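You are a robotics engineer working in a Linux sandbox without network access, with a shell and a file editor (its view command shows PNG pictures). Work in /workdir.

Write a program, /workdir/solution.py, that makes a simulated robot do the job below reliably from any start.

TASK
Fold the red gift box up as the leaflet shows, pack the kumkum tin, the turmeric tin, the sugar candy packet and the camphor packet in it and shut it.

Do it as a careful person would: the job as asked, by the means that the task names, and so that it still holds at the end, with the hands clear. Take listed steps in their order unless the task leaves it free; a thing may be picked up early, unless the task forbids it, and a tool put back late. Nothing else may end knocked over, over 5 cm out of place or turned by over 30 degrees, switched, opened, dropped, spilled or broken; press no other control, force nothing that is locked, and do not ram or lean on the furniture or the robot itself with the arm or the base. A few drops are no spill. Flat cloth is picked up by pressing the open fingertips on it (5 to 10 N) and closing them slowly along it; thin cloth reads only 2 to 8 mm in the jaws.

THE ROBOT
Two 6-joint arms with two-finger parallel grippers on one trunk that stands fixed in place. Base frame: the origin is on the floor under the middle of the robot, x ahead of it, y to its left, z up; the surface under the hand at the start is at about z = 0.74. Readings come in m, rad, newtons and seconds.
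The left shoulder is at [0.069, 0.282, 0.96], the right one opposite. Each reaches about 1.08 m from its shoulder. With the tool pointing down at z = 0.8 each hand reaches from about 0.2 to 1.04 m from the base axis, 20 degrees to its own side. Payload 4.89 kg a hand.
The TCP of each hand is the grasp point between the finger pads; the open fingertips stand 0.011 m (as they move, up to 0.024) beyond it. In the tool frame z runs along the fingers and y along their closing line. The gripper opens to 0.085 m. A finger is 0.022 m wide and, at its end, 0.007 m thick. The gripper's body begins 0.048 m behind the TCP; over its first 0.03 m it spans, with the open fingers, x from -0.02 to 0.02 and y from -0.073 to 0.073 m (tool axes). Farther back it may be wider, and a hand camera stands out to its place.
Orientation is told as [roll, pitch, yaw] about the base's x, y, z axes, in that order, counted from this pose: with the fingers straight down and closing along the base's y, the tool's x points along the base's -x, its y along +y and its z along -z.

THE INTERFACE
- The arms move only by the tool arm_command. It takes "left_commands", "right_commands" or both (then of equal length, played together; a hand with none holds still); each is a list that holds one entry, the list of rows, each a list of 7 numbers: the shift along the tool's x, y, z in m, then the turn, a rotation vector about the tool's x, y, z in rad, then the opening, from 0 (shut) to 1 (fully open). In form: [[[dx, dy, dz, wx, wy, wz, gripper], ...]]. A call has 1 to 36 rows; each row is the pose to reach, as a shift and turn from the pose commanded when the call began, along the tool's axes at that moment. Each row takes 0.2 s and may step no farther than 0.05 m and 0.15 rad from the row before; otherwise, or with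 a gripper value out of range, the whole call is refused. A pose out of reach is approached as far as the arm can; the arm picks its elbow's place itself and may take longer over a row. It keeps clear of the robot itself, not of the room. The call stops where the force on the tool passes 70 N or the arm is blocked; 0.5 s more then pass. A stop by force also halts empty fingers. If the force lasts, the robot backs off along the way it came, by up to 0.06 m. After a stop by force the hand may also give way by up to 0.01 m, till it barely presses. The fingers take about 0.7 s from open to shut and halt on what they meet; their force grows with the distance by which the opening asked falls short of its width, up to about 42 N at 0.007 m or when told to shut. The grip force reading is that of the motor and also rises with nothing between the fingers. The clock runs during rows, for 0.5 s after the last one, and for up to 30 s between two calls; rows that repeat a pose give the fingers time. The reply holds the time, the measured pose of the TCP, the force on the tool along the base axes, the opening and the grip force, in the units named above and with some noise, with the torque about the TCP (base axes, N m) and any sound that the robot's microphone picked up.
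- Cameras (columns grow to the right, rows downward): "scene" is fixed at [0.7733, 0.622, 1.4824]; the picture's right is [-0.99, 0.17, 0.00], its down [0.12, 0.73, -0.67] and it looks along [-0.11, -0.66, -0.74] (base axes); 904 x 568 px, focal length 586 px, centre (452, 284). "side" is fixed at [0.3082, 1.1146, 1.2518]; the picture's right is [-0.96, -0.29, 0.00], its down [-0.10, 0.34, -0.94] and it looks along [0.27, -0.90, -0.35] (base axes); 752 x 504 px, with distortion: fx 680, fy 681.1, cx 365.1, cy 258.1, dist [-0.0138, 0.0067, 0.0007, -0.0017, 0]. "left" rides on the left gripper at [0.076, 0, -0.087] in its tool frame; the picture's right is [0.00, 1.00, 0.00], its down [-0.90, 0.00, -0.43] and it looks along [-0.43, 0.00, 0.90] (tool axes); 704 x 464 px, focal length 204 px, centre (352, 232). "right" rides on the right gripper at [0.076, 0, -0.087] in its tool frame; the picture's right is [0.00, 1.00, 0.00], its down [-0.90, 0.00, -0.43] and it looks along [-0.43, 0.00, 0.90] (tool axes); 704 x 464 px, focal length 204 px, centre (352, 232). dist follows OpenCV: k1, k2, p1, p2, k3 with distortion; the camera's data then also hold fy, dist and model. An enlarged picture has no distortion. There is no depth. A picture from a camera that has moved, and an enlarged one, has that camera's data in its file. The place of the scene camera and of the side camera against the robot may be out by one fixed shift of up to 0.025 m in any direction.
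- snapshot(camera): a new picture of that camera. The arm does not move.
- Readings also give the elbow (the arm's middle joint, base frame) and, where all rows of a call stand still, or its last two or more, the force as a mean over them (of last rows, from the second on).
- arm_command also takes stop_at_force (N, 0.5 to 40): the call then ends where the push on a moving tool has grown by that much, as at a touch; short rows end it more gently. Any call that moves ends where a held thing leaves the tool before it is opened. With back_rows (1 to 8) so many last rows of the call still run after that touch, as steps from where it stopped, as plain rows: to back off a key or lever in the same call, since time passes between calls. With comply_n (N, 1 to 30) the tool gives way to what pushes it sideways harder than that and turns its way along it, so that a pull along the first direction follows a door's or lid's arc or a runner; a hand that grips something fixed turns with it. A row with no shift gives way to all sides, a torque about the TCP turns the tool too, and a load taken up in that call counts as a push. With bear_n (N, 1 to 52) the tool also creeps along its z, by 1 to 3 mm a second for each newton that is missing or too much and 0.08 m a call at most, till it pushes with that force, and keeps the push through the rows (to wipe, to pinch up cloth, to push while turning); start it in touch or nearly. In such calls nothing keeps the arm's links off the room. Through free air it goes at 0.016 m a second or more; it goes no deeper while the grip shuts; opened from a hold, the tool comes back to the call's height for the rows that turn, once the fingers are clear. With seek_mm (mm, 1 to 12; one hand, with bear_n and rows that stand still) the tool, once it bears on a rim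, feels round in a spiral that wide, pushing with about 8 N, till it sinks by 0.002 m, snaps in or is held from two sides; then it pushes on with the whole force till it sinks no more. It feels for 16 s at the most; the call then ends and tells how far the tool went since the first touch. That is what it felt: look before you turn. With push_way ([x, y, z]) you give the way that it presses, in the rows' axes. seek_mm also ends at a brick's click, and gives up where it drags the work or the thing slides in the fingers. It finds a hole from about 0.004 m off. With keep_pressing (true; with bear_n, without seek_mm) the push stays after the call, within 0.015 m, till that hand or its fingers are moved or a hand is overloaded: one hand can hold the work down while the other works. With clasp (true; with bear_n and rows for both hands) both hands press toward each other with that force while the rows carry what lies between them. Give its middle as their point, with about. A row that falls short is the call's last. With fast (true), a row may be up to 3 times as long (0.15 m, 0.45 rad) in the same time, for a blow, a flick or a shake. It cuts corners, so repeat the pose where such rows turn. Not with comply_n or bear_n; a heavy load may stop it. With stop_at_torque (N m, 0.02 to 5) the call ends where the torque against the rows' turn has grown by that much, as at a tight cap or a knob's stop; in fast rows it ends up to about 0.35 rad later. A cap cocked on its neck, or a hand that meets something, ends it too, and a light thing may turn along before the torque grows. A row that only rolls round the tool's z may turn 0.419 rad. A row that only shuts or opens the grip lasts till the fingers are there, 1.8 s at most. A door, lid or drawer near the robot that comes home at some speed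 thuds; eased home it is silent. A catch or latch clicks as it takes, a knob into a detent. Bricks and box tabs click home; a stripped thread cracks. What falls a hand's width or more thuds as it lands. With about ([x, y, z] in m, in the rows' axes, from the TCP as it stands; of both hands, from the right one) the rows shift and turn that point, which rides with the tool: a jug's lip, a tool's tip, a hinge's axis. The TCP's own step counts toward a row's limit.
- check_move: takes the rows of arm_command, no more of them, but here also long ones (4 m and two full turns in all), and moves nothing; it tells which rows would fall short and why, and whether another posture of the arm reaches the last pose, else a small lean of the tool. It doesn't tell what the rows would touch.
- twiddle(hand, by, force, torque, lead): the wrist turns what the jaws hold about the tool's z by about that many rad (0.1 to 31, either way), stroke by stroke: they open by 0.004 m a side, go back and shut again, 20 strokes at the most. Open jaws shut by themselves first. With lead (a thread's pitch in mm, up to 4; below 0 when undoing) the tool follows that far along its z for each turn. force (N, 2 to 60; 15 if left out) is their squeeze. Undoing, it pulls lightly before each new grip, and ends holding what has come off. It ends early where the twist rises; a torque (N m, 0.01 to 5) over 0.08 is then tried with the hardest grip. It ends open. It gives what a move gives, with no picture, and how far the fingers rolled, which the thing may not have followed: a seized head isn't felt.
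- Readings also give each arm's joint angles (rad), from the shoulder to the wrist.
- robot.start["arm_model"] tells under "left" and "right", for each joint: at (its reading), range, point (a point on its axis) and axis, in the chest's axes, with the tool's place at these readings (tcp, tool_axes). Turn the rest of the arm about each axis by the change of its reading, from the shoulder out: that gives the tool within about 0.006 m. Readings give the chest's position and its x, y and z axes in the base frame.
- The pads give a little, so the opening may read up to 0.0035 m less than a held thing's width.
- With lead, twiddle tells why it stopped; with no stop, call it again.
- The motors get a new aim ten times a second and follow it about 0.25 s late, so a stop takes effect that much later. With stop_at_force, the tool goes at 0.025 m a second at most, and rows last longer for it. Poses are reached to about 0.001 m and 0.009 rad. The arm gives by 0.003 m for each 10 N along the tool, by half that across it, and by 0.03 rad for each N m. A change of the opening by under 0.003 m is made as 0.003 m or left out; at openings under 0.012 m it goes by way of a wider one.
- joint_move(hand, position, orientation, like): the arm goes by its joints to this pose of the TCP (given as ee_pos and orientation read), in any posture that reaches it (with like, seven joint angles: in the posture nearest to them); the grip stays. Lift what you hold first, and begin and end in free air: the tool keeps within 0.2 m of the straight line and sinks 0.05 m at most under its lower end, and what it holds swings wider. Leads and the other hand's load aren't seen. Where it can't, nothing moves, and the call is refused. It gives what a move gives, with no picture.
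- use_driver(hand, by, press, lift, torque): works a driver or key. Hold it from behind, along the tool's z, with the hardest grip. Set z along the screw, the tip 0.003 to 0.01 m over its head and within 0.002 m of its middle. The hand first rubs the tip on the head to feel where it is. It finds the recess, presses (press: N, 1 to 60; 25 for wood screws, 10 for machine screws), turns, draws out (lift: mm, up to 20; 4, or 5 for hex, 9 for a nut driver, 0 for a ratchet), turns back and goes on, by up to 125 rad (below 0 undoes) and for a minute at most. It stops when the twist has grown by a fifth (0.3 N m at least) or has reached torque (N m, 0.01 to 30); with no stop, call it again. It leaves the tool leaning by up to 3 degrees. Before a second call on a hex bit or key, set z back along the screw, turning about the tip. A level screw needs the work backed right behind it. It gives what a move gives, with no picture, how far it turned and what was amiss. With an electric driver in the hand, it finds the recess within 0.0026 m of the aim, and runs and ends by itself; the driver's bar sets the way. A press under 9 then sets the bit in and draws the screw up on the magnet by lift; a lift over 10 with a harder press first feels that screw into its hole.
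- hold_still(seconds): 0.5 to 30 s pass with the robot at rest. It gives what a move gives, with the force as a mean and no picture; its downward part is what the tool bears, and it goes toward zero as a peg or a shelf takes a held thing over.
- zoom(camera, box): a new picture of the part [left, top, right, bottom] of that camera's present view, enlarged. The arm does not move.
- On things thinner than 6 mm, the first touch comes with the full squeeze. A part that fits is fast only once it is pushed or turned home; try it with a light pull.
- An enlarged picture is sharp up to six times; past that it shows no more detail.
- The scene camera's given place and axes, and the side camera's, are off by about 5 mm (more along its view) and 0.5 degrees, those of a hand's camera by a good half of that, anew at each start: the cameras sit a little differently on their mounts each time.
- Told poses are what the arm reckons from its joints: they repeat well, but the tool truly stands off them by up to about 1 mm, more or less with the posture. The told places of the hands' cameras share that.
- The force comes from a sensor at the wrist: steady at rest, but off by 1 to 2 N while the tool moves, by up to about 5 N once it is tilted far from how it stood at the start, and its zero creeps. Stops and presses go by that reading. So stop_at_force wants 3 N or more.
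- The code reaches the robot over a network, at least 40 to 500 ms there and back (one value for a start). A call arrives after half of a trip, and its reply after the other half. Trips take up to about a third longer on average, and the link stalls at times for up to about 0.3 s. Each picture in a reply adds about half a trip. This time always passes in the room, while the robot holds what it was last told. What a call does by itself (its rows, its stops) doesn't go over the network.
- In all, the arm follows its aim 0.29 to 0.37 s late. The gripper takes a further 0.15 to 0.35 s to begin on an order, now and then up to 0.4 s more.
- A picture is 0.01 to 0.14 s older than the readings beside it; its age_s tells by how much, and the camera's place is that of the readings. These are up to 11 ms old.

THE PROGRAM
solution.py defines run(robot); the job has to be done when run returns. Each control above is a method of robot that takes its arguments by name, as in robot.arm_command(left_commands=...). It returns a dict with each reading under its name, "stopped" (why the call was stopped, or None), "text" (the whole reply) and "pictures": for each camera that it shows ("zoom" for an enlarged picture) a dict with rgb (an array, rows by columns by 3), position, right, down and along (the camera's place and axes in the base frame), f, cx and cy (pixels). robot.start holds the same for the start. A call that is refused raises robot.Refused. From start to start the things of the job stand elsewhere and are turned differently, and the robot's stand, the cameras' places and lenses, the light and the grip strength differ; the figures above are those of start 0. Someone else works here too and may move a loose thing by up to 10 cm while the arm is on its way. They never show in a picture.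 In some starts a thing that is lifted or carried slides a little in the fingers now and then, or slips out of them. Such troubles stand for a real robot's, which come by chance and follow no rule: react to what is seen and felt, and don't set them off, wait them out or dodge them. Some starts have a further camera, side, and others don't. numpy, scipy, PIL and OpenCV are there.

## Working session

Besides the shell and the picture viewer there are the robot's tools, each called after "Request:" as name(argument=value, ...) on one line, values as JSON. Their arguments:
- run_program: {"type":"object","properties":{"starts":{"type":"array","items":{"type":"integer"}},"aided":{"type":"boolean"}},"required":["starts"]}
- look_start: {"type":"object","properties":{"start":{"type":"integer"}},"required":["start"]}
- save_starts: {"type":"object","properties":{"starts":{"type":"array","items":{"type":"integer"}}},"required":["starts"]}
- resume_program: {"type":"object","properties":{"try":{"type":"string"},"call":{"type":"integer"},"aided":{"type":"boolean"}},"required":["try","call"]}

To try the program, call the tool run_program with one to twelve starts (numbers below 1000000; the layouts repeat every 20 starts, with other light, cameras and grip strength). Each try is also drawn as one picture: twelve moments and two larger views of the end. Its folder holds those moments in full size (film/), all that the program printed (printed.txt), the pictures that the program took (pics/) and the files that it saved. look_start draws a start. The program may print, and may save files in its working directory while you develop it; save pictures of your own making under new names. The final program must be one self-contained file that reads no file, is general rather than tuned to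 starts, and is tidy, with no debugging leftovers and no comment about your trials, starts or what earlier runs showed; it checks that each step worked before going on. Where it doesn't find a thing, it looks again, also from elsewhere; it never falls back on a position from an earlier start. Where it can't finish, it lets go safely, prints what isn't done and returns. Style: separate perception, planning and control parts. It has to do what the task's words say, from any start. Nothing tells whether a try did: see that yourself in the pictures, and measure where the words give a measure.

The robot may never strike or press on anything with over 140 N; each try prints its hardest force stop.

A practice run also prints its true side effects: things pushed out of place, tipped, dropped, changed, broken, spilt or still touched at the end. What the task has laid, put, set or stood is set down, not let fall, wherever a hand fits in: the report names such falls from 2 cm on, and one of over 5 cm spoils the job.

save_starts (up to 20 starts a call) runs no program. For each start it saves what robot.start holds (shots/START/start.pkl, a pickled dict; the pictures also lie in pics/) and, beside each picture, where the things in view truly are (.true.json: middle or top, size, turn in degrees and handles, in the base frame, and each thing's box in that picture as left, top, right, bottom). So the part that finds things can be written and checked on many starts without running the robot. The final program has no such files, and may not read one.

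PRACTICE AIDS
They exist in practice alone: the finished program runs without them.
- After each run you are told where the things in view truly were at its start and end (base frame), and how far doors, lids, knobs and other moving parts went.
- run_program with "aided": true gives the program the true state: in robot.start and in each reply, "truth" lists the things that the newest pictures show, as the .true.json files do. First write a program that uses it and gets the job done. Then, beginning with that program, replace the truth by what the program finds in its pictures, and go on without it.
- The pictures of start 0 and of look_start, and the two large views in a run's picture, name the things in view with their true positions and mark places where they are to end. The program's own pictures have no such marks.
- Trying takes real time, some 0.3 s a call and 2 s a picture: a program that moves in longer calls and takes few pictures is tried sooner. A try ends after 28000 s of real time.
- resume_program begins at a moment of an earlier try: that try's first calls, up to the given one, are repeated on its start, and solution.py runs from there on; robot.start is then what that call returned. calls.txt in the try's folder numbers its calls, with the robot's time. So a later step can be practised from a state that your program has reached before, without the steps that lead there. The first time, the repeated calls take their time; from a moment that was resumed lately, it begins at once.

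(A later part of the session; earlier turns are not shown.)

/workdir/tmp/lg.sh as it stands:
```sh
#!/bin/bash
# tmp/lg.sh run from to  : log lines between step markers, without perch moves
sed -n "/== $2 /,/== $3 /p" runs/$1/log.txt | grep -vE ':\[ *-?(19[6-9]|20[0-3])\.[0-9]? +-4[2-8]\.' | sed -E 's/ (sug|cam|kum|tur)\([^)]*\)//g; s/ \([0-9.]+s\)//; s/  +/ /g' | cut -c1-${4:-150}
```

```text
truly, parts that move: red gift box left front ear turns from 90 (shut) to 0 (open) degrees: -0 at the start, -70.4 to 158.5 on the way, 89.5 at the end; red gift box left inner wall turns from 90 (shut) to 0 (open) degrees: 0 at the start, 0 to 111.3 on the way, 91.4 at the end; red gift box left wall top turns from 90 (shut) to 0 (open) degrees: 0 at the start, 0 to 99.1 on the way, 87.9 at the end; red gift box left outer wall turns from 90 (shut) to 0 (open) degrees: -0 at the start, -0.1 to 90.4 on the way, 89.5 at the end; red gift box left back ear turns from 90 (shut) to 0 (open) degrees: 0 at the start, -65.3 to 154 on the way, 89.5 at the end; red gift box right lid wing turns from 90 (shut) to 0 (open) degrees: 0 at the start, 0 to 154 on the way, 88.8 at the end; red gift box front wall turns from 90 (shut) to 0 (open) degrees: 0 at the start, 0 to 158.4 on the way, 89.3 at the end; red gift box right back ear turns from 90 (shut) to 0 (open) degrees: 0 at the start, -65.3 to 154.3 on the way, 89.5 at the end
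DONE {} [('sug', [48, -5], 15, 0), ('cam', [-56, -6], 14, 0), ('kum', [-6, -23], 15, 0), ('tur', [-7, 24], 15, 0)]

start 43: the program ran to its end; ended at 648 s after 361 calls; force stops 0; side effects: none; picture: runs/053_start43/film.png
truly, at the start (base frame, m): red gift box middle [0.614, 0.017, 0.741], turned -111.0 degrees; kumkum tin middle [0.712, 0.276, 0.752], turned 1.0 degrees; red gift box inside top [0.617, 0.015, 0.743], turned -111.0 degrees; turmeric tin middle [0.918, 0.048, 0.752], turned 50.0 degrees; sugar candy packet middle [0.563, -0.407, 0.752], turned -74.0 degrees; camphor packet middle [0.754, -0.226, 0.751], turned 100.0 degrees; red gift box left front ear middle [0.579, 0.154, 0.741], turned to -0.0 degrees (shut 90.0, open 0.0); red gift box front wall middle [0.536, 0.047, 0.741], turned to 0.0 degrees (shut 90.0, open 0.0); red gift box left outer wall middle [0.658, 0.129, 0.741], turned to -0.0 degrees (shut 90.0, open 0.0); red gift box left wall top middle [0.669, 0.158, 0.741], turned to 0.0 degrees (shut 90.0, open 0.0); red gift box left inner wall middle [0.68, 0.186, 0.741], turned to 0.0 degrees (shut 90.0, open 0.0); red gift box right lid wing middle [0.732, -0.14, 0.741], turned to 0.0 degrees (shut 90.0, open 0.0); red gift box right back ear middle [0.649, -0.12, 0.741], turned to 0.0 degrees (shut 90.0, open 0.0); red gift box left back ear middle [0.733, 0.093, 0.741], turned to 0.0 degrees (shut 90.0, open 0.0); red gift box right inner wall middle [0.547, -0.153, 0.741], turned to 0.0 degrees (shut 90.0, open 0.0); red gift box right front ear middle [0.495, -0.06, 0.741], turned to -0.0 degrees (shut 90.0, open 0.0)
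truly, at the end (base frame, m): red gift box middle [0.57, 0.0, 0.741], turned -88.0 degrees; kumkum tin middle [0.546, 0.004, 0.755], turned 32.0 degrees; red gift box inside top [0.574, 0.0, 0.743], turned -88.0 degrees; turmeric tin middle [0.593, 0.006, 0.755], turned 78.0 degrees; sugar candy packet middle [0.567, -0.051, 0.755], turned 1.0 degrees; camphor packet middle [0.563, 0.054, 0.754], turned 2.0 degrees; red gift box left wall top middle [0.568, 0.09, 0.797], turned to 87.6 degrees (shut 90.0, open 0.0); red gift box right wall top middle [0.573, -0.09, 0.797], turned to 87.5 degrees (shut 90.0, open 0.0); red gift box right front ear middle [0.541, -0.091, 0.768], turned to 89.5 degrees (shut 90.0, open 0.0); red gift box left front ear middle [0.536, 0.089, 0.768], turned to 89.5 degrees (shut 90.0, open 0.0); red gift box left outer wall middle [0.568, 0.093, 0.769], turned to 89.5 degrees (shut 90.0, open 0.0); red gift box right outer wall middle [0.573, -0.094, 0.769], turned to 89.5 degrees (shut 90.0, open 0.0); red gift box left lid wing middle [0.568, 0.082, 0.776], turned to 88.8 degrees (shut 90.0, open 0.0); red gift box right lid wing middle [0.572, -0.083, 0.776], turned to 88.8 degrees (shut 90.0, open 0.0); red gift box left inner wall middle [0.568, 0.086, 0.77], turned to 91.7 degrees (shut 90.0, open 0.0); red gift box right inner wall middle [0.572, -0.087, 0.77], turned to 91.8 degrees (shut 90.0, open 0.0)
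truly, parts that move: red gift box left front ear turns from 90 (shut) to 0 (open) degrees: -0 at the start, -70.4 to 154.1 on the way, 89.5 at the end; red gift box front wall turns from 90 (shut) to 0 (open) degrees: 0 at the start, 0 to 158.4 on the way, 89.4 at the end; red gift box left outer wall turns from 90 (shut) to 0 (open) degrees: -0 at the start, -0.1 to 90.4 on the way, 89.5 at the end; red gift box left wall top turns from 90 (shut) to 0 (open) degrees: 0 at the start, 0 to 98.2 on the way, 87.6 at the end; red gift box left inner wall turns from 90 (shut) to 0 (open) degrees: 0 at the start, 0 to 109.1 on the way, 91.7 at the end; red gift box right lid wing turns from 90 (shut) to 0 (open) degrees: 0 at the start, 0 to 151.2 on the way, 88.8 at the end; red gift box right back ear turns from 90 (shut) to 0 (open) degrees: 0 at the start, -69.2 to 154 on the way, 89.5 at the end; red gift box left back ear turns from 90 (shut) to 0 (open) degrees: 0 at the start, -69.2 to 155.7 on the way, 89.5 at the end
Trying to lay the blank out: stopped in row 7 (left hand): the held thing left the tool; the commanded pose is now the measured one.
DONE {} [('sug', [51, -5], 15, 0), ('cam', [-54, -5], 14, 0), ('kum', [-5, -24], 15, 0), ('tur', [-5, 23], 15, 0)]

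start 50: the program ran to its end; ended at 656 s after 378 calls; force stops 0; side effects: none; picture: runs/053_start50/film.png
truly, at the start (base frame, m): red gift box middle [0.66, 0.077, 0.741], turned -152.0 degrees; kumkum tin middle [0.749, 0.295, 0.752], turned -158.0 degrees; red gift box inside top [0.662, 0.074, 0.743], turned -152.0 degrees; turmeric tin middle [0.639, 0.334, 0.752], turned 95.0 degrees; sugar candy packet middle [0.713, -0.246, 0.752], turned 35.0 degrees; camphor packet middle [0.584, -0.184, 0.751], turned -28.0 degrees; red gift box right back ear middle [0.599, -0.05, 0.741], turned to 0.0 degrees (shut 90.0, open 0.0); red gift box right lid wing middle [0.65, -0.119, 0.741], turned to 0.0 degrees (shut 90.0, open 0.0); red gift box right inner wall middle [0.5, -0.01, 0.741], turned to 0.0 degrees (shut 90.0, open 0.0); red gift box right wall top middle [0.527, 0.005, 0.741], turned to 0.0 degrees (shut 90.0, open 0.0); red gift box right outer wall middle [0.554, 0.019, 0.741], turned to -0.0 degrees (shut 90.0, open 0.0); red gift box lid middle [0.74, -0.069, 0.741], turned to -0.0 degrees (shut 90.0, open 0.0); red gift box back wall middle [0.7, 0.003, 0.741], turned to -0.0 degrees (shut 90.0, open 0.0); red gift box tuck flap middle [0.777, -0.138, 0.741], turned to -0.0 degrees (shut 90.0, open 0.0); red gift box right front ear middle [0.52, 0.095, 0.741], turned to -0.0 degrees (shut 90.0, open 0.0); red gift box front wall middle [0.62, 0.151, 0.741], turned to 0.0 degrees (shut 90.0, open 0.0)
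truly, at the end (base frame, m): red gift box middle [0.568, 0.038, 0.741], turned -91.0 degrees; kumkum tin middle [0.547, 0.044, 0.755], turned -145.0 degrees; red gift box inside top [0.572, 0.038, 0.743], turned -91.0 degrees; turmeric tin middle [0.594, 0.044, 0.755], turned 102.0 degrees; sugar candy packet middle [0.563, -0.012, 0.755], turned -1.0 degrees; camphor packet middle [0.561, 0.095, 0.754], turned 2.0 degrees; red gift box right wall top middle [0.568, -0.052, 0.796], turned to 92.3 degrees (shut 90.0, open 0.0); red gift box left wall top middle [0.569, 0.129, 0.797], turned to 88.4 degrees (shut 90.0, open 0.0); red gift box right front ear middle [0.536, -0.051, 0.768], turned to 89.5 degrees (shut 90.0, open 0.0); red gift box left front ear middle [0.537, 0.129, 0.768], turned to 89.5 degrees (shut 90.0, open 0.0); red gift box right outer wall middle [0.567, -0.055, 0.769], turned to 89.5 degrees (shut 90.0, open 0.0); red gift box left outer wall middle [0.569, 0.132, 0.769], turned to 89.5 degrees (shut 90.0, open 0.0); red gift box right lid wing middle [0.567, -0.044, 0.775], turned to 88.8 degrees (shut 90.0, open 0.0); red gift box left lid wing middle [0.569, 0.121, 0.775], turned to 88.8 degrees (shut 90.0, open 0.0); red gift box right inner wall middle [0.568, -0.048, 0.769], turned to 87.0 degrees (shut 90.0, open 0.0); red gift box left inner wall middle [0.569, 0.125, 0.77], turned to 90.9 degrees (shut 90.0, open 0.0)
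truly, parts that move: red gift box right back ear turns from 90 (shut) to 0 (open) degrees: 0 at the start, -71.8 to 154.5 on the way, 89.5 at the end; red gift box right lid wing turns from 90 (shut) to 0 (open) degrees: 0 at the start, 0 to 153 on the way, 88.8 at the end; red gift box right inner wall turns from 90 (shut) to 0 (open) degrees: 0 at the start, 0 to 109.6 on the way, 87 at the end; red gift box right wall top turns from 90 (shut) to 0 (open) degrees: 0 at the start, 0 to 99.3 on the way, 92.3 at the end; red gift box right outer wall turns from 90 (shut) to 0 (open) degrees: -0 at the start, -0.1 to 90.4 on the way, 89.5 at the end; red gift box lid turns from 90 (shut) to 0 (open) degrees: -0 at the start, -9.2 to 90.3 on the way, 90.3 at the end; red gift box back wall turns from 90 (shut) to 0 (open) degrees: -0 at the start, -0 to 160.4 on the way, 91 at the end; red gift box tuck flap turns from 90 (shut) to 0 (open) degrees: -0 at the start, -0 to 102.1 on the way, 89.2 at the end
DONE {'ri': 87.0} [('sug', [50, -4], 15, 0), ('cam', [-57, -8], 14, 0), ('kum', [-6, -21], 15, 0), ('tur', [-6, 26], 15, 0)]

start 51: the program ran to its end; ended at 655 s after 345 calls; force stops 0; side effects: none; picture: runs/053_start51/film.png
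truly, at the start (base frame, m): red gift box middle [0.54, -0.006, 0.741], turned 135.0 degrees; kumkum tin middle [0.467, 0.316, 0.752], turned -155.0 degrees; red gift box inside top [0.537, -0.009, 0.743], turned 135.0 degrees; turmeric tin middle [0.551, 0.373, 0.752], turned 35.0 degrees; sugar candy packet middle [0.62, -0.304, 0.752], turned 62.0 degrees; camphor packet middle [0.529, -0.323, 0.751], turned 92.0 degrees; red gift box right front ear middle [0.518, 0.133, 0.741], turned to -0.0 degrees (shut 90.0, open 0.0); red gift box right inner wall middle [0.412, 0.123, 0.741], turned to 0.0 degrees (shut 90.0, open 0.0); red gift box left lid wing middle [0.492, -0.197, 0.741], turned to 0.0 degrees (shut 90.0, open 0.0); red gift box right wall top middle [0.433, 0.102, 0.741], turned to 0.0 degrees (shut 90.0, open 0.0); red gift box left back ear middle [0.561, -0.146, 0.741], turned to 0.0 degrees (shut 90.0, open 0.0); red gift box right outer wall middle [0.455, 0.08, 0.741], turned to -0.0 degrees (shut 90.0, open 0.0); red gift box front wall middle [0.599, 0.052, 0.741], turned to 0.0 degrees (shut 90.0, open 0.0); red gift box left inner wall middle [0.668, -0.136, 0.741], turned to 0.0 degrees (shut 90.0, open 0.0); red gift box left wall top middle [0.646, -0.115, 0.741], turned to 0.0 degrees (shut 90.0, open 0.0); red gift box left outer wall middle [0.625, -0.093, 0.741], turned to -0.0 degrees (shut 90.0, open 0.0)
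truly, at the end (base frame, m): red gift box middle [0.534, -0.001, 0.741], turned -90.0 degrees; kumkum tin middle [0.51, 0.004, 0.755], turned -139.0 degrees; red gift box inside top [0.538, -0.001, 0.743], turned -90.0 degrees; turmeric tin middle [0.559, 0.005, 0.755], turned 48.0 degrees; sugar candy packet middle [0.531, -0.052, 0.755], turned 0.0 degrees; camphor packet middle [0.529, 0.057, 0.754], turned -179.0 degrees; red gift box right wall top middle [0.535, -0.091, 0.796], turned to 90.7 degrees (shut 90.0, open 0.0); red gift box left wall top middle [0.534, 0.09, 0.797], turned to 87.5 degrees (shut 90.0, open 0.0); red gift box right front ear middle [0.503, -0.091, 0.768], turned to 89.5 degrees (shut 90.0, open 0.0); red gift box left front ear middle [0.502, 0.089, 0.768], turned to 89.5 degrees (shut 90.0, open 0.0); red gift box right outer wall middle [0.535, -0.094, 0.769], turned to 89.5 degrees (shut 90.0, open 0.0); red gift box left outer wall middle [0.534, 0.093, 0.769], turned to 89.5 degrees (shut 90.0, open 0.0); red gift box right lid wing middle [0.535, -0.083, 0.775], turned to 88.8 degrees (shut 90.0, open 0.0); red gift box left lid wing middle [0.534, 0.082, 0.775], turned to 88.8 degrees (shut 90.0, open 0.0); red gift box right inner wall middle [0.535, -0.087, 0.769], turned to 88.6 degrees (shut 90.0, open 0.0); red gift box left inner wall middle [0.534, 0.086, 0.77], turned to 91.8 degrees (shut 90.0, open 0.0)
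truly, parts that move: red gift box right front ear turns from 90 (shut) to 0 (open) degrees: -0 at the start, -71.2 to 155 on the way, 89.5 at the end; red gift box right inner wall turns from 90 (shut) to 0 (open) degrees: 0 at the start, 0 to 109.7 on the way, 88.6 at the end; red gift box left lid wing turns from 90 (shut) to 0 (open) degrees: 0 at the start, 0 to 154.2 on the way, 88.8 at the end; red gift box right wall top turns from 90 (shut) to 0 (open) degrees: 0 at the start, 0 to 99.1 on the way, 90.7 at the end; red gift box left back ear turns from 90 (shut) to 0 (open) degrees: 0 at the start, -69.8 to 154.8 on the way, 89.5 at the end; red gift box right outer wall turns from 90 (shut) to 0 (open) degrees: -0 at the start, -0 to 90.4 on the way, 89.5 at the end; red gift box front wall turns from 90 (shut) to 0 (open) degrees: 0 at the start, 0 to 158.7 on the way, 89.4 at the end; red gift box left inner wall turns from 90 (shut) to 0 (open) degrees: 0 at the start, 0 to 109.3 on the way, 91.8 at the end
DONE {} [('sug', [51, -3], 15, 0), ('cam', [-58, -5], 14, 0), ('kum', [-5, -24], 15, 0), ('tur', [-6, 25], 15, 0)]

start 52: the program ran to its end; ended at 699 s after 404 calls; force stops 0; side effects: none; picture: runs/053_start52/film.png
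truly, at the start (base frame, m): red gift box middle [0.714, 0.033, 0.741], turned 64.0 degrees; kumkum tin middle [0.961, 0.236, 0.752], turned -112.0 degrees; red gift box inside top [0.71, 0.035, 0.743], turned 64.0 degrees; turmeric tin middle [0.683, 0.284, 0.752], turned -8.0 degrees; sugar candy packet middle [0.879, -0.391, 0.752], turned -152.0 degrees; camphor packet middle [0.653, -0.37, 0.751], turned 19.0 degrees; red gift box left inner wall middle [0.633, -0.13, 0.741], turned to 0.0 degrees (shut 90.0, open 0.0); red gift box right lid wing middle [0.608, 0.199, 0.741], turned to 0.0 degrees (shut 90.0, open 0.0); red gift box left wall top middle [0.646, -0.103, 0.741], turned to 0.0 degrees (shut 90.0, open 0.0); red gift box right back ear middle [0.69, 0.173, 0.741], turned to 0.0 degrees (shut 90.0, open 0.0); red gift box left outer wall middle [0.66, -0.075, 0.741], turned to -0.0 degrees (shut 90.0, open 0.0); red gift box tuck flap middle [0.494, 0.142, 0.741], turned to -0.0 degrees (shut 90.0, open 0.0); red gift box lid middle [0.564, 0.107, 0.741], turned to -0.0 degrees (shut 90.0, open 0.0); red gift box left back ear middle [0.589, -0.033, 0.741], turned to 0.0 degrees (shut 90.0, open 0.0); red gift box left front ear middle [0.737, -0.106, 0.741], turned to -0.0 degrees (shut 90.0, open 0.0); red gift box back wall middle [0.638, 0.071, 0.741], turned to -0.0 degrees (shut 90.0, open 0.0)
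truly, at the end (base frame, m): red gift box middle [0.62, -0.017, 0.741], turned -90.0 degrees; kumkum tin middle [0.596, -0.011, 0.755], turned -104.0 degrees; red gift box inside top [0.624, -0.017, 0.743], turned -90.0 degrees; turmeric tin middle [0.645, -0.011, 0.755], turned -37.0 degrees; sugar candy packet middle [0.616, -0.067, 0.755], turned 179.0 degrees; camphor packet middle [0.616, 0.04, 0.754], turned -2.0 degrees; red gift box right wall top middle [0.619, -0.107, 0.797], turned to 89.0 degrees (shut 90.0, open 0.0); red gift box left wall top middle [0.621, 0.074, 0.797], turned to 87.2 degrees (shut 90.0, open 0.0); red gift box right front ear middle [0.587, -0.106, 0.768], turned to 89.5 degrees (shut 90.0, open 0.0); red gift box left front ear middle [0.589, 0.074, 0.768], turned to 89.5 degrees (shut 90.0, open 0.0); red gift box right outer wall middle [0.619, -0.11, 0.769], turned to 89.5 degrees (shut 90.0, open 0.0); red gift box left outer wall middle [0.621, 0.077, 0.769], turned to 89.5 degrees (shut 90.0, open 0.0); red gift box right lid wing middle [0.619, -0.099, 0.775], turned to 88.8 degrees (shut 90.0, open 0.0); red gift box left lid wing middle [0.62, 0.066, 0.775], turned to 88.8 degrees (shut 90.0, open 0.0); red gift box right inner wall middle [0.619, -0.103, 0.77], turned to 90.3 degrees (shut 90.0, open 0.0); red gift box left inner wall middle [0.621, 0.07, 0.77], turned to 92.1 degrees (shut 90.0, open 0.0)
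truly, parts that move: red gift box left inner wall turns from 90 (shut) to 0 (open) degrees: 0 at the start, 0 to 110 on the way, 92.1 at the end; red gift box right lid wing turns from 90 (shut) to 0 (open) degrees: 0 at the start, 0 to 152.2 on the way, 88.8 at the end; red gift box left wall top turns from 90 (shut) to 0 (open) degrees: 0 at the start, 0 to 98.6 on the way, 87.2 at the end; red gift box right back ear turns from 90 (shut) to 0 (open) degrees: 0 at the start, -71 to 156 on the way, 89.5 at the end; red gift box left outer wall turns from 90 (shut) to 0 (open) degrees: -0 at the start, -0.1 to 90.4 on the way, 89.5 at the end; red gift box tuck flap turns from 90 (shut) to 0 (open) degrees: -0 at the start, -0 to 101.9 on the way, 89.6 at the end; red gift box lid turns from 90 (shut) to 0 (open) degrees: -0 at the start, -8.8 to 89.9 on the way, 89.9 at the end; red gift box left back ear turns from 90 (shut) to 0 (open) degrees: 0 at the start, -71 to 155.4 on the way, 89.5 at the end
Trying to move the box off the edge: right hand out of reach, approached as far as the arm can: row 10 (row 10: the arm would meet the other arm; short by 0.012 m and 0.0 rad).
Trying to pack the sugar candy packet: stopped in row 9 (right hand): the held thing left the tool; the commanded pose is now the measured one.
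DONE {'lt': 87.2} [('sug', [50, -4], 15, 0), ('cam', [-57, -4], 14, 0), ('kum', [-6, -24], 15, 0), ('tur', [-6, 25], 15, 0)]

start 53: the program ran to its end; ended at 931 s after 434 calls; force stops 0; side effects: none; picture: runs/053_start53/film.png
truly, at the start (base frame, m): red gift box middle [0.538, 0.118, 0.741], turned -161.0 degrees; kumkum tin middle [0.475, 0.274, 0.752], turned -17.0 degrees; red gift box inside top [0.539, 0.114, 0.743], turned -161.0 degrees; turmeric tin middle [0.572, 0.322, 0.752], turned -70.0 degrees; sugar candy packet middle [0.722, -0.313, 0.752], turned 34.0 degrees; camphor packet middle [0.738, -0.204, 0.751], turned 64.0 degrees; red gift box left front ear middle [0.619, 0.234, 0.741], turned to -0.0 degrees (shut 90.0, open 0.0); red gift box left wall top middle [0.682, 0.168, 0.741], turned to 0.0 degrees (shut 90.0, open 0.0); red gift box left outer wall middle [0.652, 0.158, 0.741], turned to -0.0 degrees (shut 90.0, open 0.0); red gift box tuck flap middle [0.618, -0.113, 0.741], turned to -0.0 degrees (shut 90.0, open 0.0); red gift box left inner wall middle [0.71, 0.178, 0.741], turned to 0.0 degrees (shut 90.0, open 0.0); red gift box front wall middle [0.511, 0.197, 0.741], turned to 0.0 degrees (shut 90.0, open 0.0); red gift box lid middle [0.593, -0.039, 0.741], turned to -0.0 degrees (shut 90.0, open 0.0); red gift box right lid wing middle [0.497, -0.074, 0.741], turned to 0.0 degrees (shut 90.0, open 0.0); red gift box left lid wing middle [0.689, -0.007, 0.741], turned to 0.0 degrees (shut 90.0, open 0.0); red gift box left back ear middle [0.674, 0.078, 0.741], turned to 0.0 degrees (shut 90.0, open 0.0)
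truly, at the end (base frame, m): red gift box middle [0.559, 0.089, 0.741], turned -100.0 degrees; kumkum tin middle [0.537, 0.098, 0.755], turned -10.0 degrees; red gift box inside top [0.563, 0.088, 0.743], turned -100.0 degrees; turmeric tin middle [0.584, 0.089, 0.755], turned -62.0 degrees; sugar candy packet middle [0.545, 0.033, 0.755], turned -10.0 degrees; camphor packet middle [0.559, 0.142, 0.754], turned -1.0 degrees; red gift box left lid wing middle [0.611, 0.167, 0.853], turned to 77.7 degrees (shut 90.0, open 0.0); red gift box left wall top middle [0.575, 0.178, 0.797], turned to 89.1 degrees (shut 90.0, open 0.0); red gift box left front ear middle [0.544, 0.183, 0.768], turned to 89.5 degrees (shut 90.0, open 0.0); red gift box left outer wall middle [0.576, 0.181, 0.769], turned to 89.5 degrees (shut 90.0, open 0.0); red gift box left inner wall middle [0.574, 0.174, 0.77], turned to 90.2 degrees (shut 90.0, open 0.0); red gift box right lid wing middle [0.581, 0.0, 0.853], turned to 85.8 degrees (shut 90.0, open 0.0); red gift box left back ear middle [0.606, 0.172, 0.768], turned to 89.5 degrees (shut 90.0, open 0.0); red gift box tuck flap middle [0.599, 0.082, 0.922], turned to 48.1 degrees (shut 90.0, open 0.0); red gift box lid middle [0.615, 0.079, 0.851], turned to -1.1 degrees (shut 90.0, open 0.0); red gift box right wall top middle [0.543, 0.0, 0.796], turned to 90.5 degrees (shut 90.0, open 0.0)
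truly, parts that move: red gift box left front ear turns from 90 (shut) to 0 (open) degrees: -0 at the start, -71.1 to 157.2 on the way, 89.5 at the end; red gift box left wall top turns from 90 (shut) to 0 (open) degrees: 0 at the start, 0 to 99 on the way, 89.1 at the end; red gift box left outer wall turns from 90 (shut) to 0 (open) degrees: -0 at the start, -0.2 to 90.4 on the way, 89.5 at the end; red gift box tuck flap turns from 90 (shut) to 0 (open) degrees: -0 at the start, -0 to 89.5 on the way, 48.1 at the end; red gift box left inner wall turns from 90 (shut) to 0 (open) degrees: 0 at the start, 0 to 109.4 on the way, 90.2 at the end; red gift box front wall turns from 90 (shut) to 0 (open) degrees: 0 at the start, 0 to 158.6 on the way, 90 at the end; red gift box lid turns from 90 (shut) to 0 (open) degrees: -0 at the start, -8.5 to 16.2 on the way, -1.1 at the end; red gift box right lid wing turns from 90 (shut) to 0 (open) degrees: 0 at the start, 0 to 152.1 on the way, 85.8 at the end
Trying to pack the turmeric tin: the turmeric tin met something.
Trying to shut the lid: the flap doesn't go in.
Trying to shut the lid: the flap doesn't go in.
Trying to shut the lid: the flap doesn't go in.
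Trying to shut the lid: the flap doesn't go in.
FAILED 16 shut the lid

start 54: the program ran to its end; ended at 627 s after 354 calls; force stops 0; side effects: none; picture: runs/053_start54/film.png
truly, at the start (base frame, m): red gift box middle [0.729, -0.043, 0.741], turned 20.0 degrees; kumkum tin middle [0.661, 0.29, 0.752], turned 125.0 degrees; red gift box inside top [0.727, -0.039, 0.743], turned 20.0 degrees; turmeric tin middle [0.777, 0.315, 0.752], turned 101.0 degrees; sugar candy packet middle [0.547, -0.241, 0.752], turned -17.0 degrees; camphor packet middle [0.788, -0.197, 0.751], turned 111.0 degrees; red gift box left front ear middle [0.649, -0.159, 0.741], turned to -0.0 degrees (shut 90.0, open 0.0); red gift box front wall middle [0.757, -0.122, 0.741], turned to 0.0 degrees (shut 90.0, open 0.0); red gift box left outer wall middle [0.615, -0.084, 0.741], turned to -0.0 degrees (shut 90.0, open 0.0); red gift box left wall top middle [0.586, -0.094, 0.741], turned to 0.0 degrees (shut 90.0, open 0.0); red gift box left inner wall middle [0.557, -0.104, 0.741], turned to 0.0 degrees (shut 90.0, open 0.0); red gift box tuck flap middle [0.646, 0.188, 0.741], turned to -0.0 degrees (shut 90.0, open 0.0); red gift box left lid wing middle [0.576, 0.08, 0.741], turned to 0.0 degrees (shut 90.0, open 0.0); red gift box lid middle [0.672, 0.114, 0.741], turned to -0.0 degrees (shut 90.0, open 0.0); red gift box left back ear middle [0.593, -0.004, 0.741], turned to 0.0 degrees (shut 90.0, open 0.0); red gift box right front ear middle [0.864, -0.082, 0.741], turned to -0.0 degrees (shut 90.0, open 0.0)
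truly, at the end (base frame, m): red gift box middle [0.574, 0.0, 0.741], turned -90.0 degrees; kumkum tin middle [0.55, 0.006, 0.755], turned 139.0 degrees; red gift box inside top [0.578, 0.0, 0.743], turned -90.0 degrees; turmeric tin middle [0.598, 0.006, 0.755], turned 102.0 degrees; sugar candy packet middle [0.569, -0.05, 0.755], turned -1.0 degrees; camphor packet middle [0.57, 0.057, 0.754], turned 0.0 degrees; red gift box right wall top middle [0.574, -0.09, 0.797], turned to 87.8 degrees (shut 90.0, open 0.0); red gift box left wall top middle [0.575, 0.091, 0.796], turned to 92.3 degrees (shut 90.0, open 0.0); red gift box right front ear middle [0.542, -0.089, 0.768], turned to 89.5 degrees (shut 90.0, open 0.0); red gift box left front ear middle [0.543, 0.091, 0.768], turned to 89.5 degrees (shut 90.0, open 0.0); red gift box right outer wall middle [0.574, -0.093, 0.769], turned to 89.5 degrees (shut 90.0, open 0.0); red gift box left outer wall middle [0.575, 0.094, 0.769], turned to 89.5 degrees (shut 90.0, open 0.0); red gift box right lid wing middle [0.574, -0.082, 0.774], turned to 88.9 degrees (shut 90.0, open 0.0); red gift box left lid wing middle [0.575, 0.083, 0.774], turned to 88.8 degrees (shut 90.0, open 0.0); red gift box right inner wall middle [0.574, -0.086, 0.77], turned to 91.5 degrees (shut 90.0, open 0.0); red gift box left inner wall middle [0.575, 0.087, 0.769], turned to 86.9 degrees (shut 90.0, open 0.0)
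truly, parts that move: red gift box left front ear turns from 90 (shut) to 0 (open) degrees: -0 at the start, -69.9 to 155.9 on the way, 89.5 at the end; red gift box front wall turns from 90 (shut) to 0 (open) degrees: 0 at the start, 0 to 158.3 on the way, 89.5 at the end; red gift box left outer wall turns from 90 (shut) to 0 (open) degrees: -0 at the start, -0.2 to 90.4 on the way, 89.5 at the end; red gift box left wall top turns from 90 (shut) to 0 (open) degrees: 0 at the start, 0 to 99.3 on the way, 92.3 at the end; red gift box left inner wall turns from 90 (shut) to 0 (open) degrees: 0 at the start, 0 to 109.6 on the way, 86.9 at the end; red gift box tuck flap turns from 90 (shut) to 0 (open) degrees: -0 at the start, -0 to 121.9 on the way, 88.3 at the end; red gift box left lid wing turns from 90 (shut) to 0 (open) degrees: 0 at the start, 0 to 154 on the way, 88.8 at the end; red gift box lid turns from 90 (shut) to 0 (open) degrees: -0 at the start, -8.1 to 91.3 on the way, 91.2 at the end
DONE {'li': 86.9} [('sug', [50, -5], 15, 0), ('cam', [-57, -4], 14, 0), ('kum', [-6, -24], 15, 0), ('tur', [-6, 24], 15, 0)]

start 55: the program ran to its end; ended at 625 s after 345 calls; force stops 1, the hardest at 70 N; side effects: none; picture: runs/053_start55/film.png
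truly, at the start (base frame, m): red gift box middle [0.702, 0.04, 0.741], turned -54.0 degrees; kumkum tin middle [0.559, 0.298, 0.752], turned -15.0 degrees; red gift box inside top [0.705, 0.042, 0.743], turned -54.0 degrees; turmeric tin middle [0.781, 0.327, 0.752], turned -21.0 degrees; sugar candy packet middle [0.696, -0.355, 0.752], turned 157.0 degrees; camphor packet middle [0.543, -0.177, 0.751], turned 25.0 degrees; red gift box right front ear middle [0.701, -0.102, 0.741], turned to -0.0 degrees (shut 90.0, open 0.0); red gift box left inner wall middle [0.596, 0.188, 0.741], turned to 0.0 degrees (shut 90.0, open 0.0); red gift box left wall top middle [0.613, 0.163, 0.741], turned to 0.0 degrees (shut 90.0, open 0.0); red gift box left front ear middle [0.568, 0.085, 0.741], turned to -0.0 degrees (shut 90.0, open 0.0); red gift box left outer wall middle [0.631, 0.138, 0.741], turned to -0.0 degrees (shut 90.0, open 0.0); red gift box front wall middle [0.634, -0.009, 0.741], turned to 0.0 degrees (shut 90.0, open 0.0); red gift box right wall top middle [0.79, -0.084, 0.741], turned to 0.0 degrees (shut 90.0, open 0.0); red gift box right outer wall middle [0.772, -0.059, 0.741], turned to -0.0 degrees (shut 90.0, open 0.0); red gift box right inner wall middle [0.808, -0.108, 0.741], turned to 0.0 degrees (shut 90.0, open 0.0); red gift box left back ear middle [0.702, 0.181, 0.741], turned to 0.0 degrees (shut 90.0, open 0.0)
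truly, at the end (base frame, m): red gift box middle [0.574, -0.01, 0.741], turned -87.0 degrees; kumkum tin middle [0.55, -0.007, 0.755], turned 3.0 degrees; red gift box inside top [0.578, -0.01, 0.743], turned -87.0 degrees; turmeric tin middle [0.597, -0.005, 0.755], turned -12.0 degrees; sugar candy packet middle [0.571, -0.062, 0.755], turned -179.0 degrees; camphor packet middle [0.564, 0.045, 0.754], turned 4.0 degrees; red gift box left wall top middle [0.57, 0.08, 0.797], turned to 85.4 degrees (shut 90.0, open 0.0); red gift box right wall top middle [0.578, -0.1, 0.797], turned to 89.8 degrees (shut 90.0, open 0.0); red gift box left front ear middle [0.538, 0.078, 0.768], turned to 89.5 degrees (shut 90.0, open 0.0); red gift box right front ear middle [0.547, -0.102, 0.768], turned to 89.5 degrees (shut 90.0, open 0.0); red gift box left outer wall middle [0.569, 0.083, 0.769], turned to 89.5 degrees (shut 90.0, open 0.0); red gift box right outer wall middle [0.579, -0.104, 0.769], turned to 89.5 degrees (shut 90.0, open 0.0); red gift box left lid wing middle [0.57, 0.072, 0.775], turned to 88.8 degrees (shut 90.0, open 0.0); red gift box right lid wing middle [0.578, -0.093, 0.775], turned to 88.8 degrees (shut 90.0, open 0.0); red gift box left inner wall middle [0.57, 0.076, 0.77], turned to 93.8 degrees (shut 90.0, open 0.0); red gift box right inner wall middle [0.578, -0.097, 0.77], turned to 89.5 degrees (shut 90.0, open 0.0)
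truly, parts that move: red gift box right front ear turns from 90 (shut) to 0 (open) degrees: -0 at the start, -68.3 to 156 on the way, 89.5 at the end; red gift box left inner wall turns from 90 (shut) to 0 (open) degrees: 0 at the start, 0 to 108.8 on the way, 93.8 at the end; red gift box left wall top turns from 90 (shut) to 0 (open) degrees: 0 at the start, 0 to 99 on the way, 85.4 at the end; red gift box left front ear turns from 90 (shut) to 0 (open) degrees: -0 at the start, -68.3 to 155.4 on the way, 89.5 at the end; red gift box left outer wall turns from 90 (shut) to 0 (open) degrees: -0 at the start, -0.2 to 90.4 on the way, 89.5 at the end; red gift box front wall turns from 90 (shut) to 0 (open) degrees: 0 at the start, -0.1 to 157.8 on the way, 89.4 at the end; red gift box right wall top turns from 90 (shut) to 0 (open) degrees: 0 at the start, 0 to 99.1 on the way, 89.8 at the end; red gift box right outer wall turns from 90 (shut) to 0 (open) degrees: -0 at the start, -0 to 90.4 on the way, 89.5 at the end
DONE {'li': 93.8, 'lt': 85.4} [('sug', [52, -6], 15, 0), ('cam', [-55, -7], 14, 0), ('kum', [-4, -24], 15, 0), ('tur', [-4, 23], 15, 0)]

start 56: the program ran to its end; ended at 715 s after 364 calls; force stops 0; side effects: none; picture: runs/053_start56/film.png
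truly, at the start (base frame, m): red gift box middle [0.638, -0.075, 0.741], turned 168.0 degrees; kumkum tin middle [0.687, 0.106, 0.752], turned -157.0 degrees; red gift box inside top [0.637, -0.079, 0.743], turned 168.0 degrees; turmeric tin middle [0.599, 0.275, 0.752], turned -129.0 degrees; sugar candy packet middle [0.737, -0.401, 0.752], turned 17.0 degrees; camphor packet middle [0.594, -0.453, 0.751], turned 104.0 degrees; red gift box tuck flap middle [0.587, -0.315, 0.741], turned to -0.0 degrees (shut 90.0, open 0.0); red gift box right front ear middle [0.543, 0.03, 0.741], turned to -0.0 degrees (shut 90.0, open 0.0); red gift box left lid wing middle [0.703, -0.26, 0.741], turned to 0.0 degrees (shut 90.0, open 0.0); red gift box lid middle [0.603, -0.238, 0.741], turned to -0.0 degrees (shut 90.0, open 0.0); red gift box front wall middle [0.656, 0.007, 0.741], turned to 0.0 degrees (shut 90.0, open 0.0); red gift box right wall top middle [0.49, -0.043, 0.741], turned to 0.0 degrees (shut 90.0, open 0.0); red gift box right inner wall middle [0.46, -0.037, 0.741], turned to 0.0 degrees (shut 90.0, open 0.0); red gift box right outer wall middle [0.52, -0.049, 0.741], turned to -0.0 degrees (shut 90.0, open 0.0); red gift box right lid wing middle [0.503, -0.217, 0.741], turned to 0.0 degrees (shut 90.0, open 0.0); red gift box left back ear middle [0.733, -0.18, 0.741], turned to 0.0 degrees (shut 90.0, open 0.0)
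truly, at the end (base frame, m): red gift box middle [0.52, 0.0, 0.741], turned -89.0 degrees; kumkum tin middle [0.496, 0.004, 0.755], turned -111.0 degrees; red gift box inside top [0.524, 0.0, 0.743], turned -89.0 degrees; turmeric tin middle [0.545, 0.005, 0.755], turned -103.0 degrees; sugar candy packet middle [0.516, -0.052, 0.755], turned 0.0 degrees; camphor packet middle [0.513, 0.056, 0.754], turned -178.0 degrees; red gift box right wall top middle [0.521, -0.091, 0.796], turned to 92.9 degrees (shut 90.0, open 0.0); red gift box left wall top middle [0.518, 0.09, 0.797], turned to 89.6 degrees (shut 90.0, open 0.0); red gift box right front ear middle [0.489, -0.091, 0.768], turned to 89.5 degrees (shut 90.0, open 0.0); red gift box left front ear middle [0.486, 0.089, 0.768], turned to 89.5 degrees (shut 90.0, open 0.0); red gift box right outer wall middle [0.521, -0.094, 0.769], turned to 89.5 degrees (shut 90.0, open 0.0); red gift box right lid wing middle [0.521, -0.083, 0.776], turned to 88.8 degrees (shut 90.0, open 0.0); red gift box left outer wall middle [0.518, 0.093, 0.769], turned to 89.5 degrees (shut 90.0, open 0.0); red gift box left lid wing middle [0.518, 0.082, 0.776], turned to 88.8 degrees (shut 90.0, open 0.0); red gift box right inner wall middle [0.521, -0.087, 0.769], turned to 86.4 degrees (shut 90.0, open 0.0); red gift box left inner wall middle [0.518, 0.086, 0.77], turned to 89.7 degrees (shut 90.0, open 0.0)
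truly, parts that move: red gift box tuck flap turns from 90 (shut) to 0 (open) degrees: -0 at the start, -0 to 116.6 on the way, 89.8 at the end; red gift box right front ear turns from 90 (shut) to 0 (open) degrees: -0 at the start, -70 to 157.9 on the way, 89.5 at the end; red gift box left lid wing turns from 90 (shut) to 0 (open) degrees: 0 at the start, 0 to 151.2 on the way, 88.8 at the end; red gift box lid turns from 90 (shut) to 0 (open) degrees: -0 at the start, -8.2 to 89.8 on the way, 89.8 at the end; red gift box front wall turns from 90 (shut) to 0 (open) degrees: 0 at the start, -0.4 to 158.3 on the way, 89.4 at the end; red gift box right wall top turns from 90 (shut) to 0 (open) degrees: 0 at the start, 0 to 98.3 on the way, 92.9 at the end; red gift box right inner wall turns from 90 (shut) to 0 (open) degrees: 0 at the start, 0 to 109.3 on the way, 86.4 at the end; red gift box right outer wall turns from 90 (shut) to 0 (open) degrees: -0 at the start, -0.1 to 90.4 on the way, 89.5 at the end
DONE {'rt': 92.9, 'ri': 86.4} [('sug', [52, -5], 15, 0), ('cam', [-56, -6], 14, 0), ('kum', [-4, -24], 15, 0), ('tur', [-5, 25], 15, 0)]

start 57: the program ran to its end; ended at 656 s after 338 calls; force stops 0; side effects: none; picture: runs/053_start57/film.png
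truly, at the start (base frame, m): red gift box middle [0.513, -0.091, 0.741], turned -89.0 degrees; kumkum tin middle [0.514, 0.182, 0.752], turned 60.0 degrees; red gift box inside top [0.517, -0.091, 0.743], turned -89.0 degrees; turmeric tin middle [0.657, 0.099, 0.752], turned 78.0 degrees; sugar candy packet middle [0.753, -0.463, 0.752], turned 158.0 degrees; camphor packet middle [0.771, -0.253, 0.751], turned 92.0 degrees; red gift box left inner wall middle [0.509, 0.091, 0.741], turned to 0.0 degrees (shut 90.0, open 0.0); red gift box left wall top middle [0.51, 0.06, 0.741], turned to 0.0 degrees (shut 90.0, open 0.0); red gift box left outer wall middle [0.511, 0.03, 0.741], turned to -0.0 degrees (shut 90.0, open 0.0); red gift box left back ear middle [0.593, 0.025, 0.741], turned to 0.0 degrees (shut 90.0, open 0.0); red gift box left front ear middle [0.428, 0.022, 0.741], turned to -0.0 degrees (shut 90.0, open 0.0); red gift box left lid wing middle [0.679, 0.014, 0.741], turned to 0.0 degrees (shut 90.0, open 0.0); red gift box back wall middle [0.597, -0.09, 0.741], turned to -0.0 degrees (shut 90.0, open 0.0); red gift box right inner wall middle [0.517, -0.273, 0.741], turned to 0.0 degrees (shut 90.0, open 0.0); red gift box right wall top middle [0.516, -0.243, 0.741], turned to 0.0 degrees (shut 90.0, open 0.0); red gift box lid middle [0.679, -0.088, 0.741], turned to -0.0 degrees (shut 90.0, open 0.0)
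truly, at the end (base frame, m): red gift box middle [0.535, -0.002, 0.741], turned -90.0 degrees; kumkum tin middle [0.511, 0.004, 0.755], turned 103.0 degrees; red gift box inside top [0.539, -0.002, 0.743], turned -90.0 degrees; turmeric tin middle [0.559, 0.004, 0.755], turned 121.0 degrees; sugar candy packet middle [0.529, -0.052, 0.755], turned -180.0 degrees; camphor packet middle [0.529, 0.054, 0.754], turned 179.0 degrees; red gift box right wall top middle [0.535, -0.092, 0.796], turned to 92.4 degrees (shut 90.0, open 0.0); red gift box left wall top middle [0.534, 0.088, 0.797], turned to 89.7 degrees (shut 90.0, open 0.0); red gift box right front ear middle [0.503, -0.092, 0.768], turned to 89.5 degrees (shut 90.0, open 0.0); red gift box left front ear middle [0.502, 0.088, 0.768], turned to 89.5 degrees (shut 90.0, open 0.0); red gift box right outer wall middle [0.535, -0.096, 0.769], turned to 89.5 degrees (shut 90.0, open 0.0); red gift box right lid wing middle [0.534, -0.085, 0.776], turned to 88.8 degrees (shut 90.0, open 0.0); red gift box left outer wall middle [0.534, 0.091, 0.769], turned to 89.5 degrees (shut 90.0, open 0.0); red gift box left lid wing middle [0.534, 0.08, 0.776], turned to 88.8 degrees (shut 90.0, open 0.0); red gift box right inner wall middle [0.535, -0.089, 0.769], turned to 86.9 degrees (shut 90.0, open 0.0); red gift box left inner wall middle [0.534, 0.084, 0.77], turned to 89.6 degrees (shut 90.0, open 0.0)
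truly, parts that move: red gift box left inner wall turns from 90 (shut) to 0 (open) degrees: 0 at the start, 0 to 109.2 on the way, 89.6 at the end; red gift box left wall top turns from 90 (shut) to 0 (open) degrees: 0 at the start, 0 to 99.1 on the way, 89.7 at the end; red gift box left outer wall turns from 90 (shut) to 0 (open) degrees: -0 at the start, -0.1 to 90.4 on the way, 89.5 at the end; red gift box left back ear turns from 90 (shut) to 0 (open) degrees: 0 at the start, -69.1 to 155.4 on the way, 89.5 at the end; red gift box left front ear turns from 90 (shut) to 0 (open) degrees: -0 at the start, -69.5 to 153.4 on the way, 89.5 at the end; red gift box left lid wing turns from 90 (shut) to 0 (open) degrees: 0 at the start, 0 to 153.8 on the way, 88.8 at the end; red gift box back wall turns from 90 (shut) to 0 (open) degrees: -0 at the start, -0 to 159.7 on the way, 91.1 at the end; red gift box right inner wall turns from 90 (shut) to 0 (open) degrees: 0 at the start, 0 to 109.3 on the way, 86.9 at the end
DONE {'ri': 86.9} [('sug', [50, -6], 15, 0), ('cam', [-56, -6], 14, 0), ('kum', [-6, -24], 15, 0), ('tur', [-6, 24], 15, 0)]
```

```bash
cd /workdir; grep -oE '^== [0-9]+|\[[0-9]+\]|[lr]w=[0-9]+( |$)' runs/053_start40/log.txt | tr '\n' ' ' | grep -oE '== (9|1[0-6]) |\[[0-9]+\] ([lr]w=[0-9]+ +)+' | tr '\n' ' '; echo; tmp/lg.sh 053_start40 16 17 150 | head -14;  tmp/lg.sh 053_start40 9 10 150 | head -12; echo ---53; tmp/lg.sh 053_start53 13 14 160 | head -36
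```

```text
== 9  [207] lw=149  [209] lw=83  == 10  [220] rw=153  [222] rw=86  == 11  == 12  == 13  == 14  == 15  == 16  
== 16 shut the lid (call 361)
 [362] move 635s l:[-102.8 -7.6 100.6] e0.7 F[ 0.3 -1.1 0. ] w69.6/0 
 [364] box 0.94 r err [-1.4 -2. ] 0.2 f=91(90) b=89(90) lid=0(2)
 [365] move 638s l:[-87.3 -7.7 70.2] e1.3 F[-0.1 -0.6 0.8] w69.6/0 
 [366] move 640s l:[-86.6 -7.8 59.5] e7.0 F[ 0.3 -4. 21.7] w71.9/8 
 [367] move 643s r:[-25.7 41.4 204.5] e1.4 F[-1. 0.1 -0.2] w48.5/0 
 [368] move 649s r:[-25.2 -6. 120.5] e0.0 F[ 1.3 -2. 4.3] w36.0/5 red(531,39,741,-90,0) tuck=116 lid=33 lt=95 li=85 STOP stopped in row 22 (right hand
SETBACK the flap doesn't go in
 [371] move 655s r:[-25. -9.9 239.7] e0.3 F[ 0.5 -0.3 0. ] w34.0/0 red(530,39,741,-91,0) tuck=62 lid=15 b=91
 [376] box 0.92 lr err [-0.3 -2.3] 0.3 lid=15(15) tuck=66(62) f=91(90) b=90(91)
 [377] move 668s l:[-102.6 -8.4 100.2] e0.5 F[ 0.2 -1.1 0.9] w69.6/0 
 [379] box 0.95 r err [-0.2 -2.1] 0.0 f=91(90) b=90(91) lid=16(15)
 [380] move 671s l:[-86.8 -8.3 69.2] e0.4 F[ 0.1 -1. 0.6] w69.6/0 
 [381] move 672s l:[-86.5 -7.4 59.9] e7.4 F[ 2.6 -4.2 19.6] w71.6/7 red(530,39,742,-91,0) 
== 9 fold the left wing (call 199)
 [201] move 390s r:[ 29.7 -34.7 98.2] e2.1 F[ 0.4 -0.6 0.2] w0.0/30 
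 [203] box 0.92 l err [-1.6 -2.7] 0.6 f=90(90) b=87(89) lid=3(0)
 [204] move 393s r:[ 12.7 -20.6 9.7] e1.6 F[ 0.3 -0.1 1.4] w0.0/30 
 [205] move 394s r:[ 12.6 -20.1 2.5] e8.0 F[ 3.6 -6. 20.1] w0.0/27 red(531,40,741,-90,0) 
 [206] move 397s l:[-111.9 82.8 102.9] e1.0 F[ 0.4 -1.7 0.2] w0.0/28 
 [207] move 401s l:[-52.5 33.1 102.9] e1.0 F[-0.2 -3.2 -0.3] w0.0/29 lid=-2 lw=149
 [208] wait 403s l:[-52.8 33.3 102.9] e1.0 F[ 0.3 -3.1 -0.3] w0.0/29 red(532,40,741,-90,0) 
 [209] move 405s l:[-150.7 24.4 103.3] e1.6 F[ 2. -1.9 0.4] w0.0/29 lw=83
 [213] box 0.87 lr err [-0.7 -2.4] 0.3 lw=81(83) f=91(90) b=87(89) lid=1(-1)
== 10 fold the right wing (call 213)
---53
== 13 pack the turmeric tin (call 317)
 [318] move 682s l:[-369. 68.3 111.8] e0.7 F[0.6 2. 0.4] w59.2/0 
 [320] item 0.86 tur err [ 0.4 -1. ] 0
 [321] move 685s l:[-367.7 68.7 45.4] e0.6 F[0.6 1.8 0.1] w59.2/0 
 [322] move 687s l:[-368. 68.7 16.7] e0.6 F[-0.1 2.3 1. ] w59.2/0 
 [323] move 690s l:[-368. 68.8 16.6] e0.8 F[-0.3 1.8 0.2] w41.7/17 
 [324] move 692s l:[-367.3 68.1 52.2] e0.4 F[0.3 1.9 0. ] w41.7/16 
 [325] move 696s l:[-5. 26.7 87.8] e1.4 F[ 0.4 1.7 -0.7] w41.7/16 
 [326] move 700s l:[-6. 26.3 29.9] e0.0 F[-0. 1.7 -0.2] w41.7/16 STOP stopped in row 2 (left hand): the force on the too
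SETBACK the turmeric tin met something
 [327] move 704s l:[-367.9 69.9 39.5] e2.8 F[-0.8 2.5 0.9] w41.7/16 red(557,90,741,-99,0) lw=70
 [328] move 706s l:[-367.9 69.8 17.6] e2.4 F[ 0.5 1.7 -0.2] w41.7/16 
 [329] move 708s l:[-367.8 70.1 17.9] e2.8 F[0.9 2.1 0.8] w44.9/0 
 [330] move 710s l:[-366.7 28.2 102.3] e2.2 F[ 0.9 1.9 -0.5] w44.9/0 
 [331] move 713s l:[-365.2 7.5 241.6] e2.6 F[ 0.6 1.7 -0.3] w44.9/0 
 [333] move 718s r:[204.5 -40.5 240.1] e0.2 F[-1. 0.6 0.2] w0.0/22 
 [337] box 0.85 lr err [0.9 0.7] -0.3 f=89(90) b=89(90) lid=-1(-1)
 [338] move 725s l:[-319.5 1.8 112.6] e1.5 F[-0.1 1.3 1.1] w58.5/0 
 [340] item 0.86 tur err [ 1.1 -0.9] 0
 [341] move 728s l:[-318.5 1.4 45. ] e0.7 F[0.3 2.4 1.1] w58.5/0 
 [342] move 730s l:[-318.9 1.5 17. ] e0.6 F[-0.1 2.1 0.8] w58.5/0 
 [343] move 732s l:[-318.8 2. 16.4] e0.6 F[-0.3 2.7 0.2] w41.7/16 
 [344] move 735s l:[-318.5 1.5 51.8] e0.6 F[-0.5 1.5 -0.2] w41.7/16 
 [345] move 738s l:[-5.1 25.9 88.4] e0.6 F[-0.8 1.3 0.4] w41.7/16 
 [346] move 742s l:[-4.9 26.2 23.4] e0.0 F[-0.1 1. 2.1] w41.7/17 STOP stopped in row 2 (left hand): the force on the too
 [347] move 744s l:[-5.3 26.7 23.6] e0.7 F[0.2 1.9 0.8] w45.2/1 
 [348] move 746s l:[ -5.2 -15.2 108.2] e0.3 F[-0.3 2.3 0.4] w44.9/0 
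 [351] box 0.84 lr err [0.8 0.1] -0.3 f=90(90) b=89(90) lid=-0(-1)
 [353] packed 0.63 tur err [-0.3 -0.9] 0
== 14 pack the kumkum tin (call 353)
```

```bash
cd /workdir; for r in 40 43 52; do grep -B2 -A1 'STOP.*held thing' runs/053_start$r/log.txt | grep -B3 '^SETBACK' | sed -E 's/  +/ /g' | cut -c1-150; grep -A4 '^SETBACK.*held' runs/053_start$r/log.txt | grep -oE '(sug|tur|kum|cam)\([^)]*\)' | tr '\n' ' '; echo; done; grep -E '^ +\[32[3-7]\]' runs/053_start53/log.txt | grep -oE 'tur\([^)]*\)' | tr '\n' ' '; grep -h 'passed its limit' -l runs/053*/texts.txt; grep -h 'passed its limit' runs/053*/texts.txt | cut -c1-60
```

```text
 [232] move 440s r:[373.8 -38.1 10.6] e0.6 F[ 1.4 -0.7 0.7] w47.9/22 sug(494,-334,753,161,0) 
 [233] move 442s r:[373.7 -38.1 45.5] e0.6 F[ 1.1 -1.2 -0.4] w47.9/22 sug(494,-334,788,161,0) 
 [234] move 444s r:[212.5 -38.3 55.7] e0.0 F[ 1.1 -1.2 0.3] w41.6/0 sug(493,-258,752,171,0) STOP stopped in row 6 (right hand): the held thing left
SETBACK stopped in row 6 (right hand): the held thing left the tool; the commanded pose is now the measured one

 [29] move 42s l:[-141.7 272.9 16.3] e1.0 F[ 0.1 -0.7 -0.1] w41.6/13 tur(919,49,752,51,0) 
 [30] move 44s l:[-141.7 273. 51.9] e0.8 F[ 0. -0.5 -0.8] w41.6/13 tur(919,49,787,51,0) 
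 [31] move 46s l:[-306.9 157. 52. ] e0.0 F[ 0.3 -0.2 -0.5] w37.2/0 tur(892,164,752,59,0) STOP stopped in row 7 (left hand): the held thing left 
SETBACK stopped in row 7 (left hand): the held thing left the tool; the commanded pose is now the measured one

 [247] move 458s r:[372.3 263.1 11. ] e0.7 F[ 0.6 -0.9 0.4] w48.0/21 sug(878,-390,752,-152,0) 
 [248] move 459s r:[372.3 262.5 46.1] e0.4 F[ 0.1 -1. -0.5] w48.0/21 sug(878,-390,787,-152,0) 
 [249] move 462s r:[254.2 12.6 45. ] e0.0 F[ 0.6 -0.8 0.2] w41.5/0 sug(726,-317,752,-167,0) STOP stopped in row 9 (right hand): the held thing left
SETBACK stopped in row 9 (right hand): the held thing left the tool; the commanded pose is now the measured one

tur(608,404,788,-52,0) tur(559,43,823,-53,0) tur(558,44,766,-53,0) tur(610,404,775,-52,1) runs/053_start27/texts.txt
runs/053_start55/texts.txt
stopped in row 11 (left hand): the force on the tool passed 
stopped in row 5 (left hand): the force on the tool passed i
```

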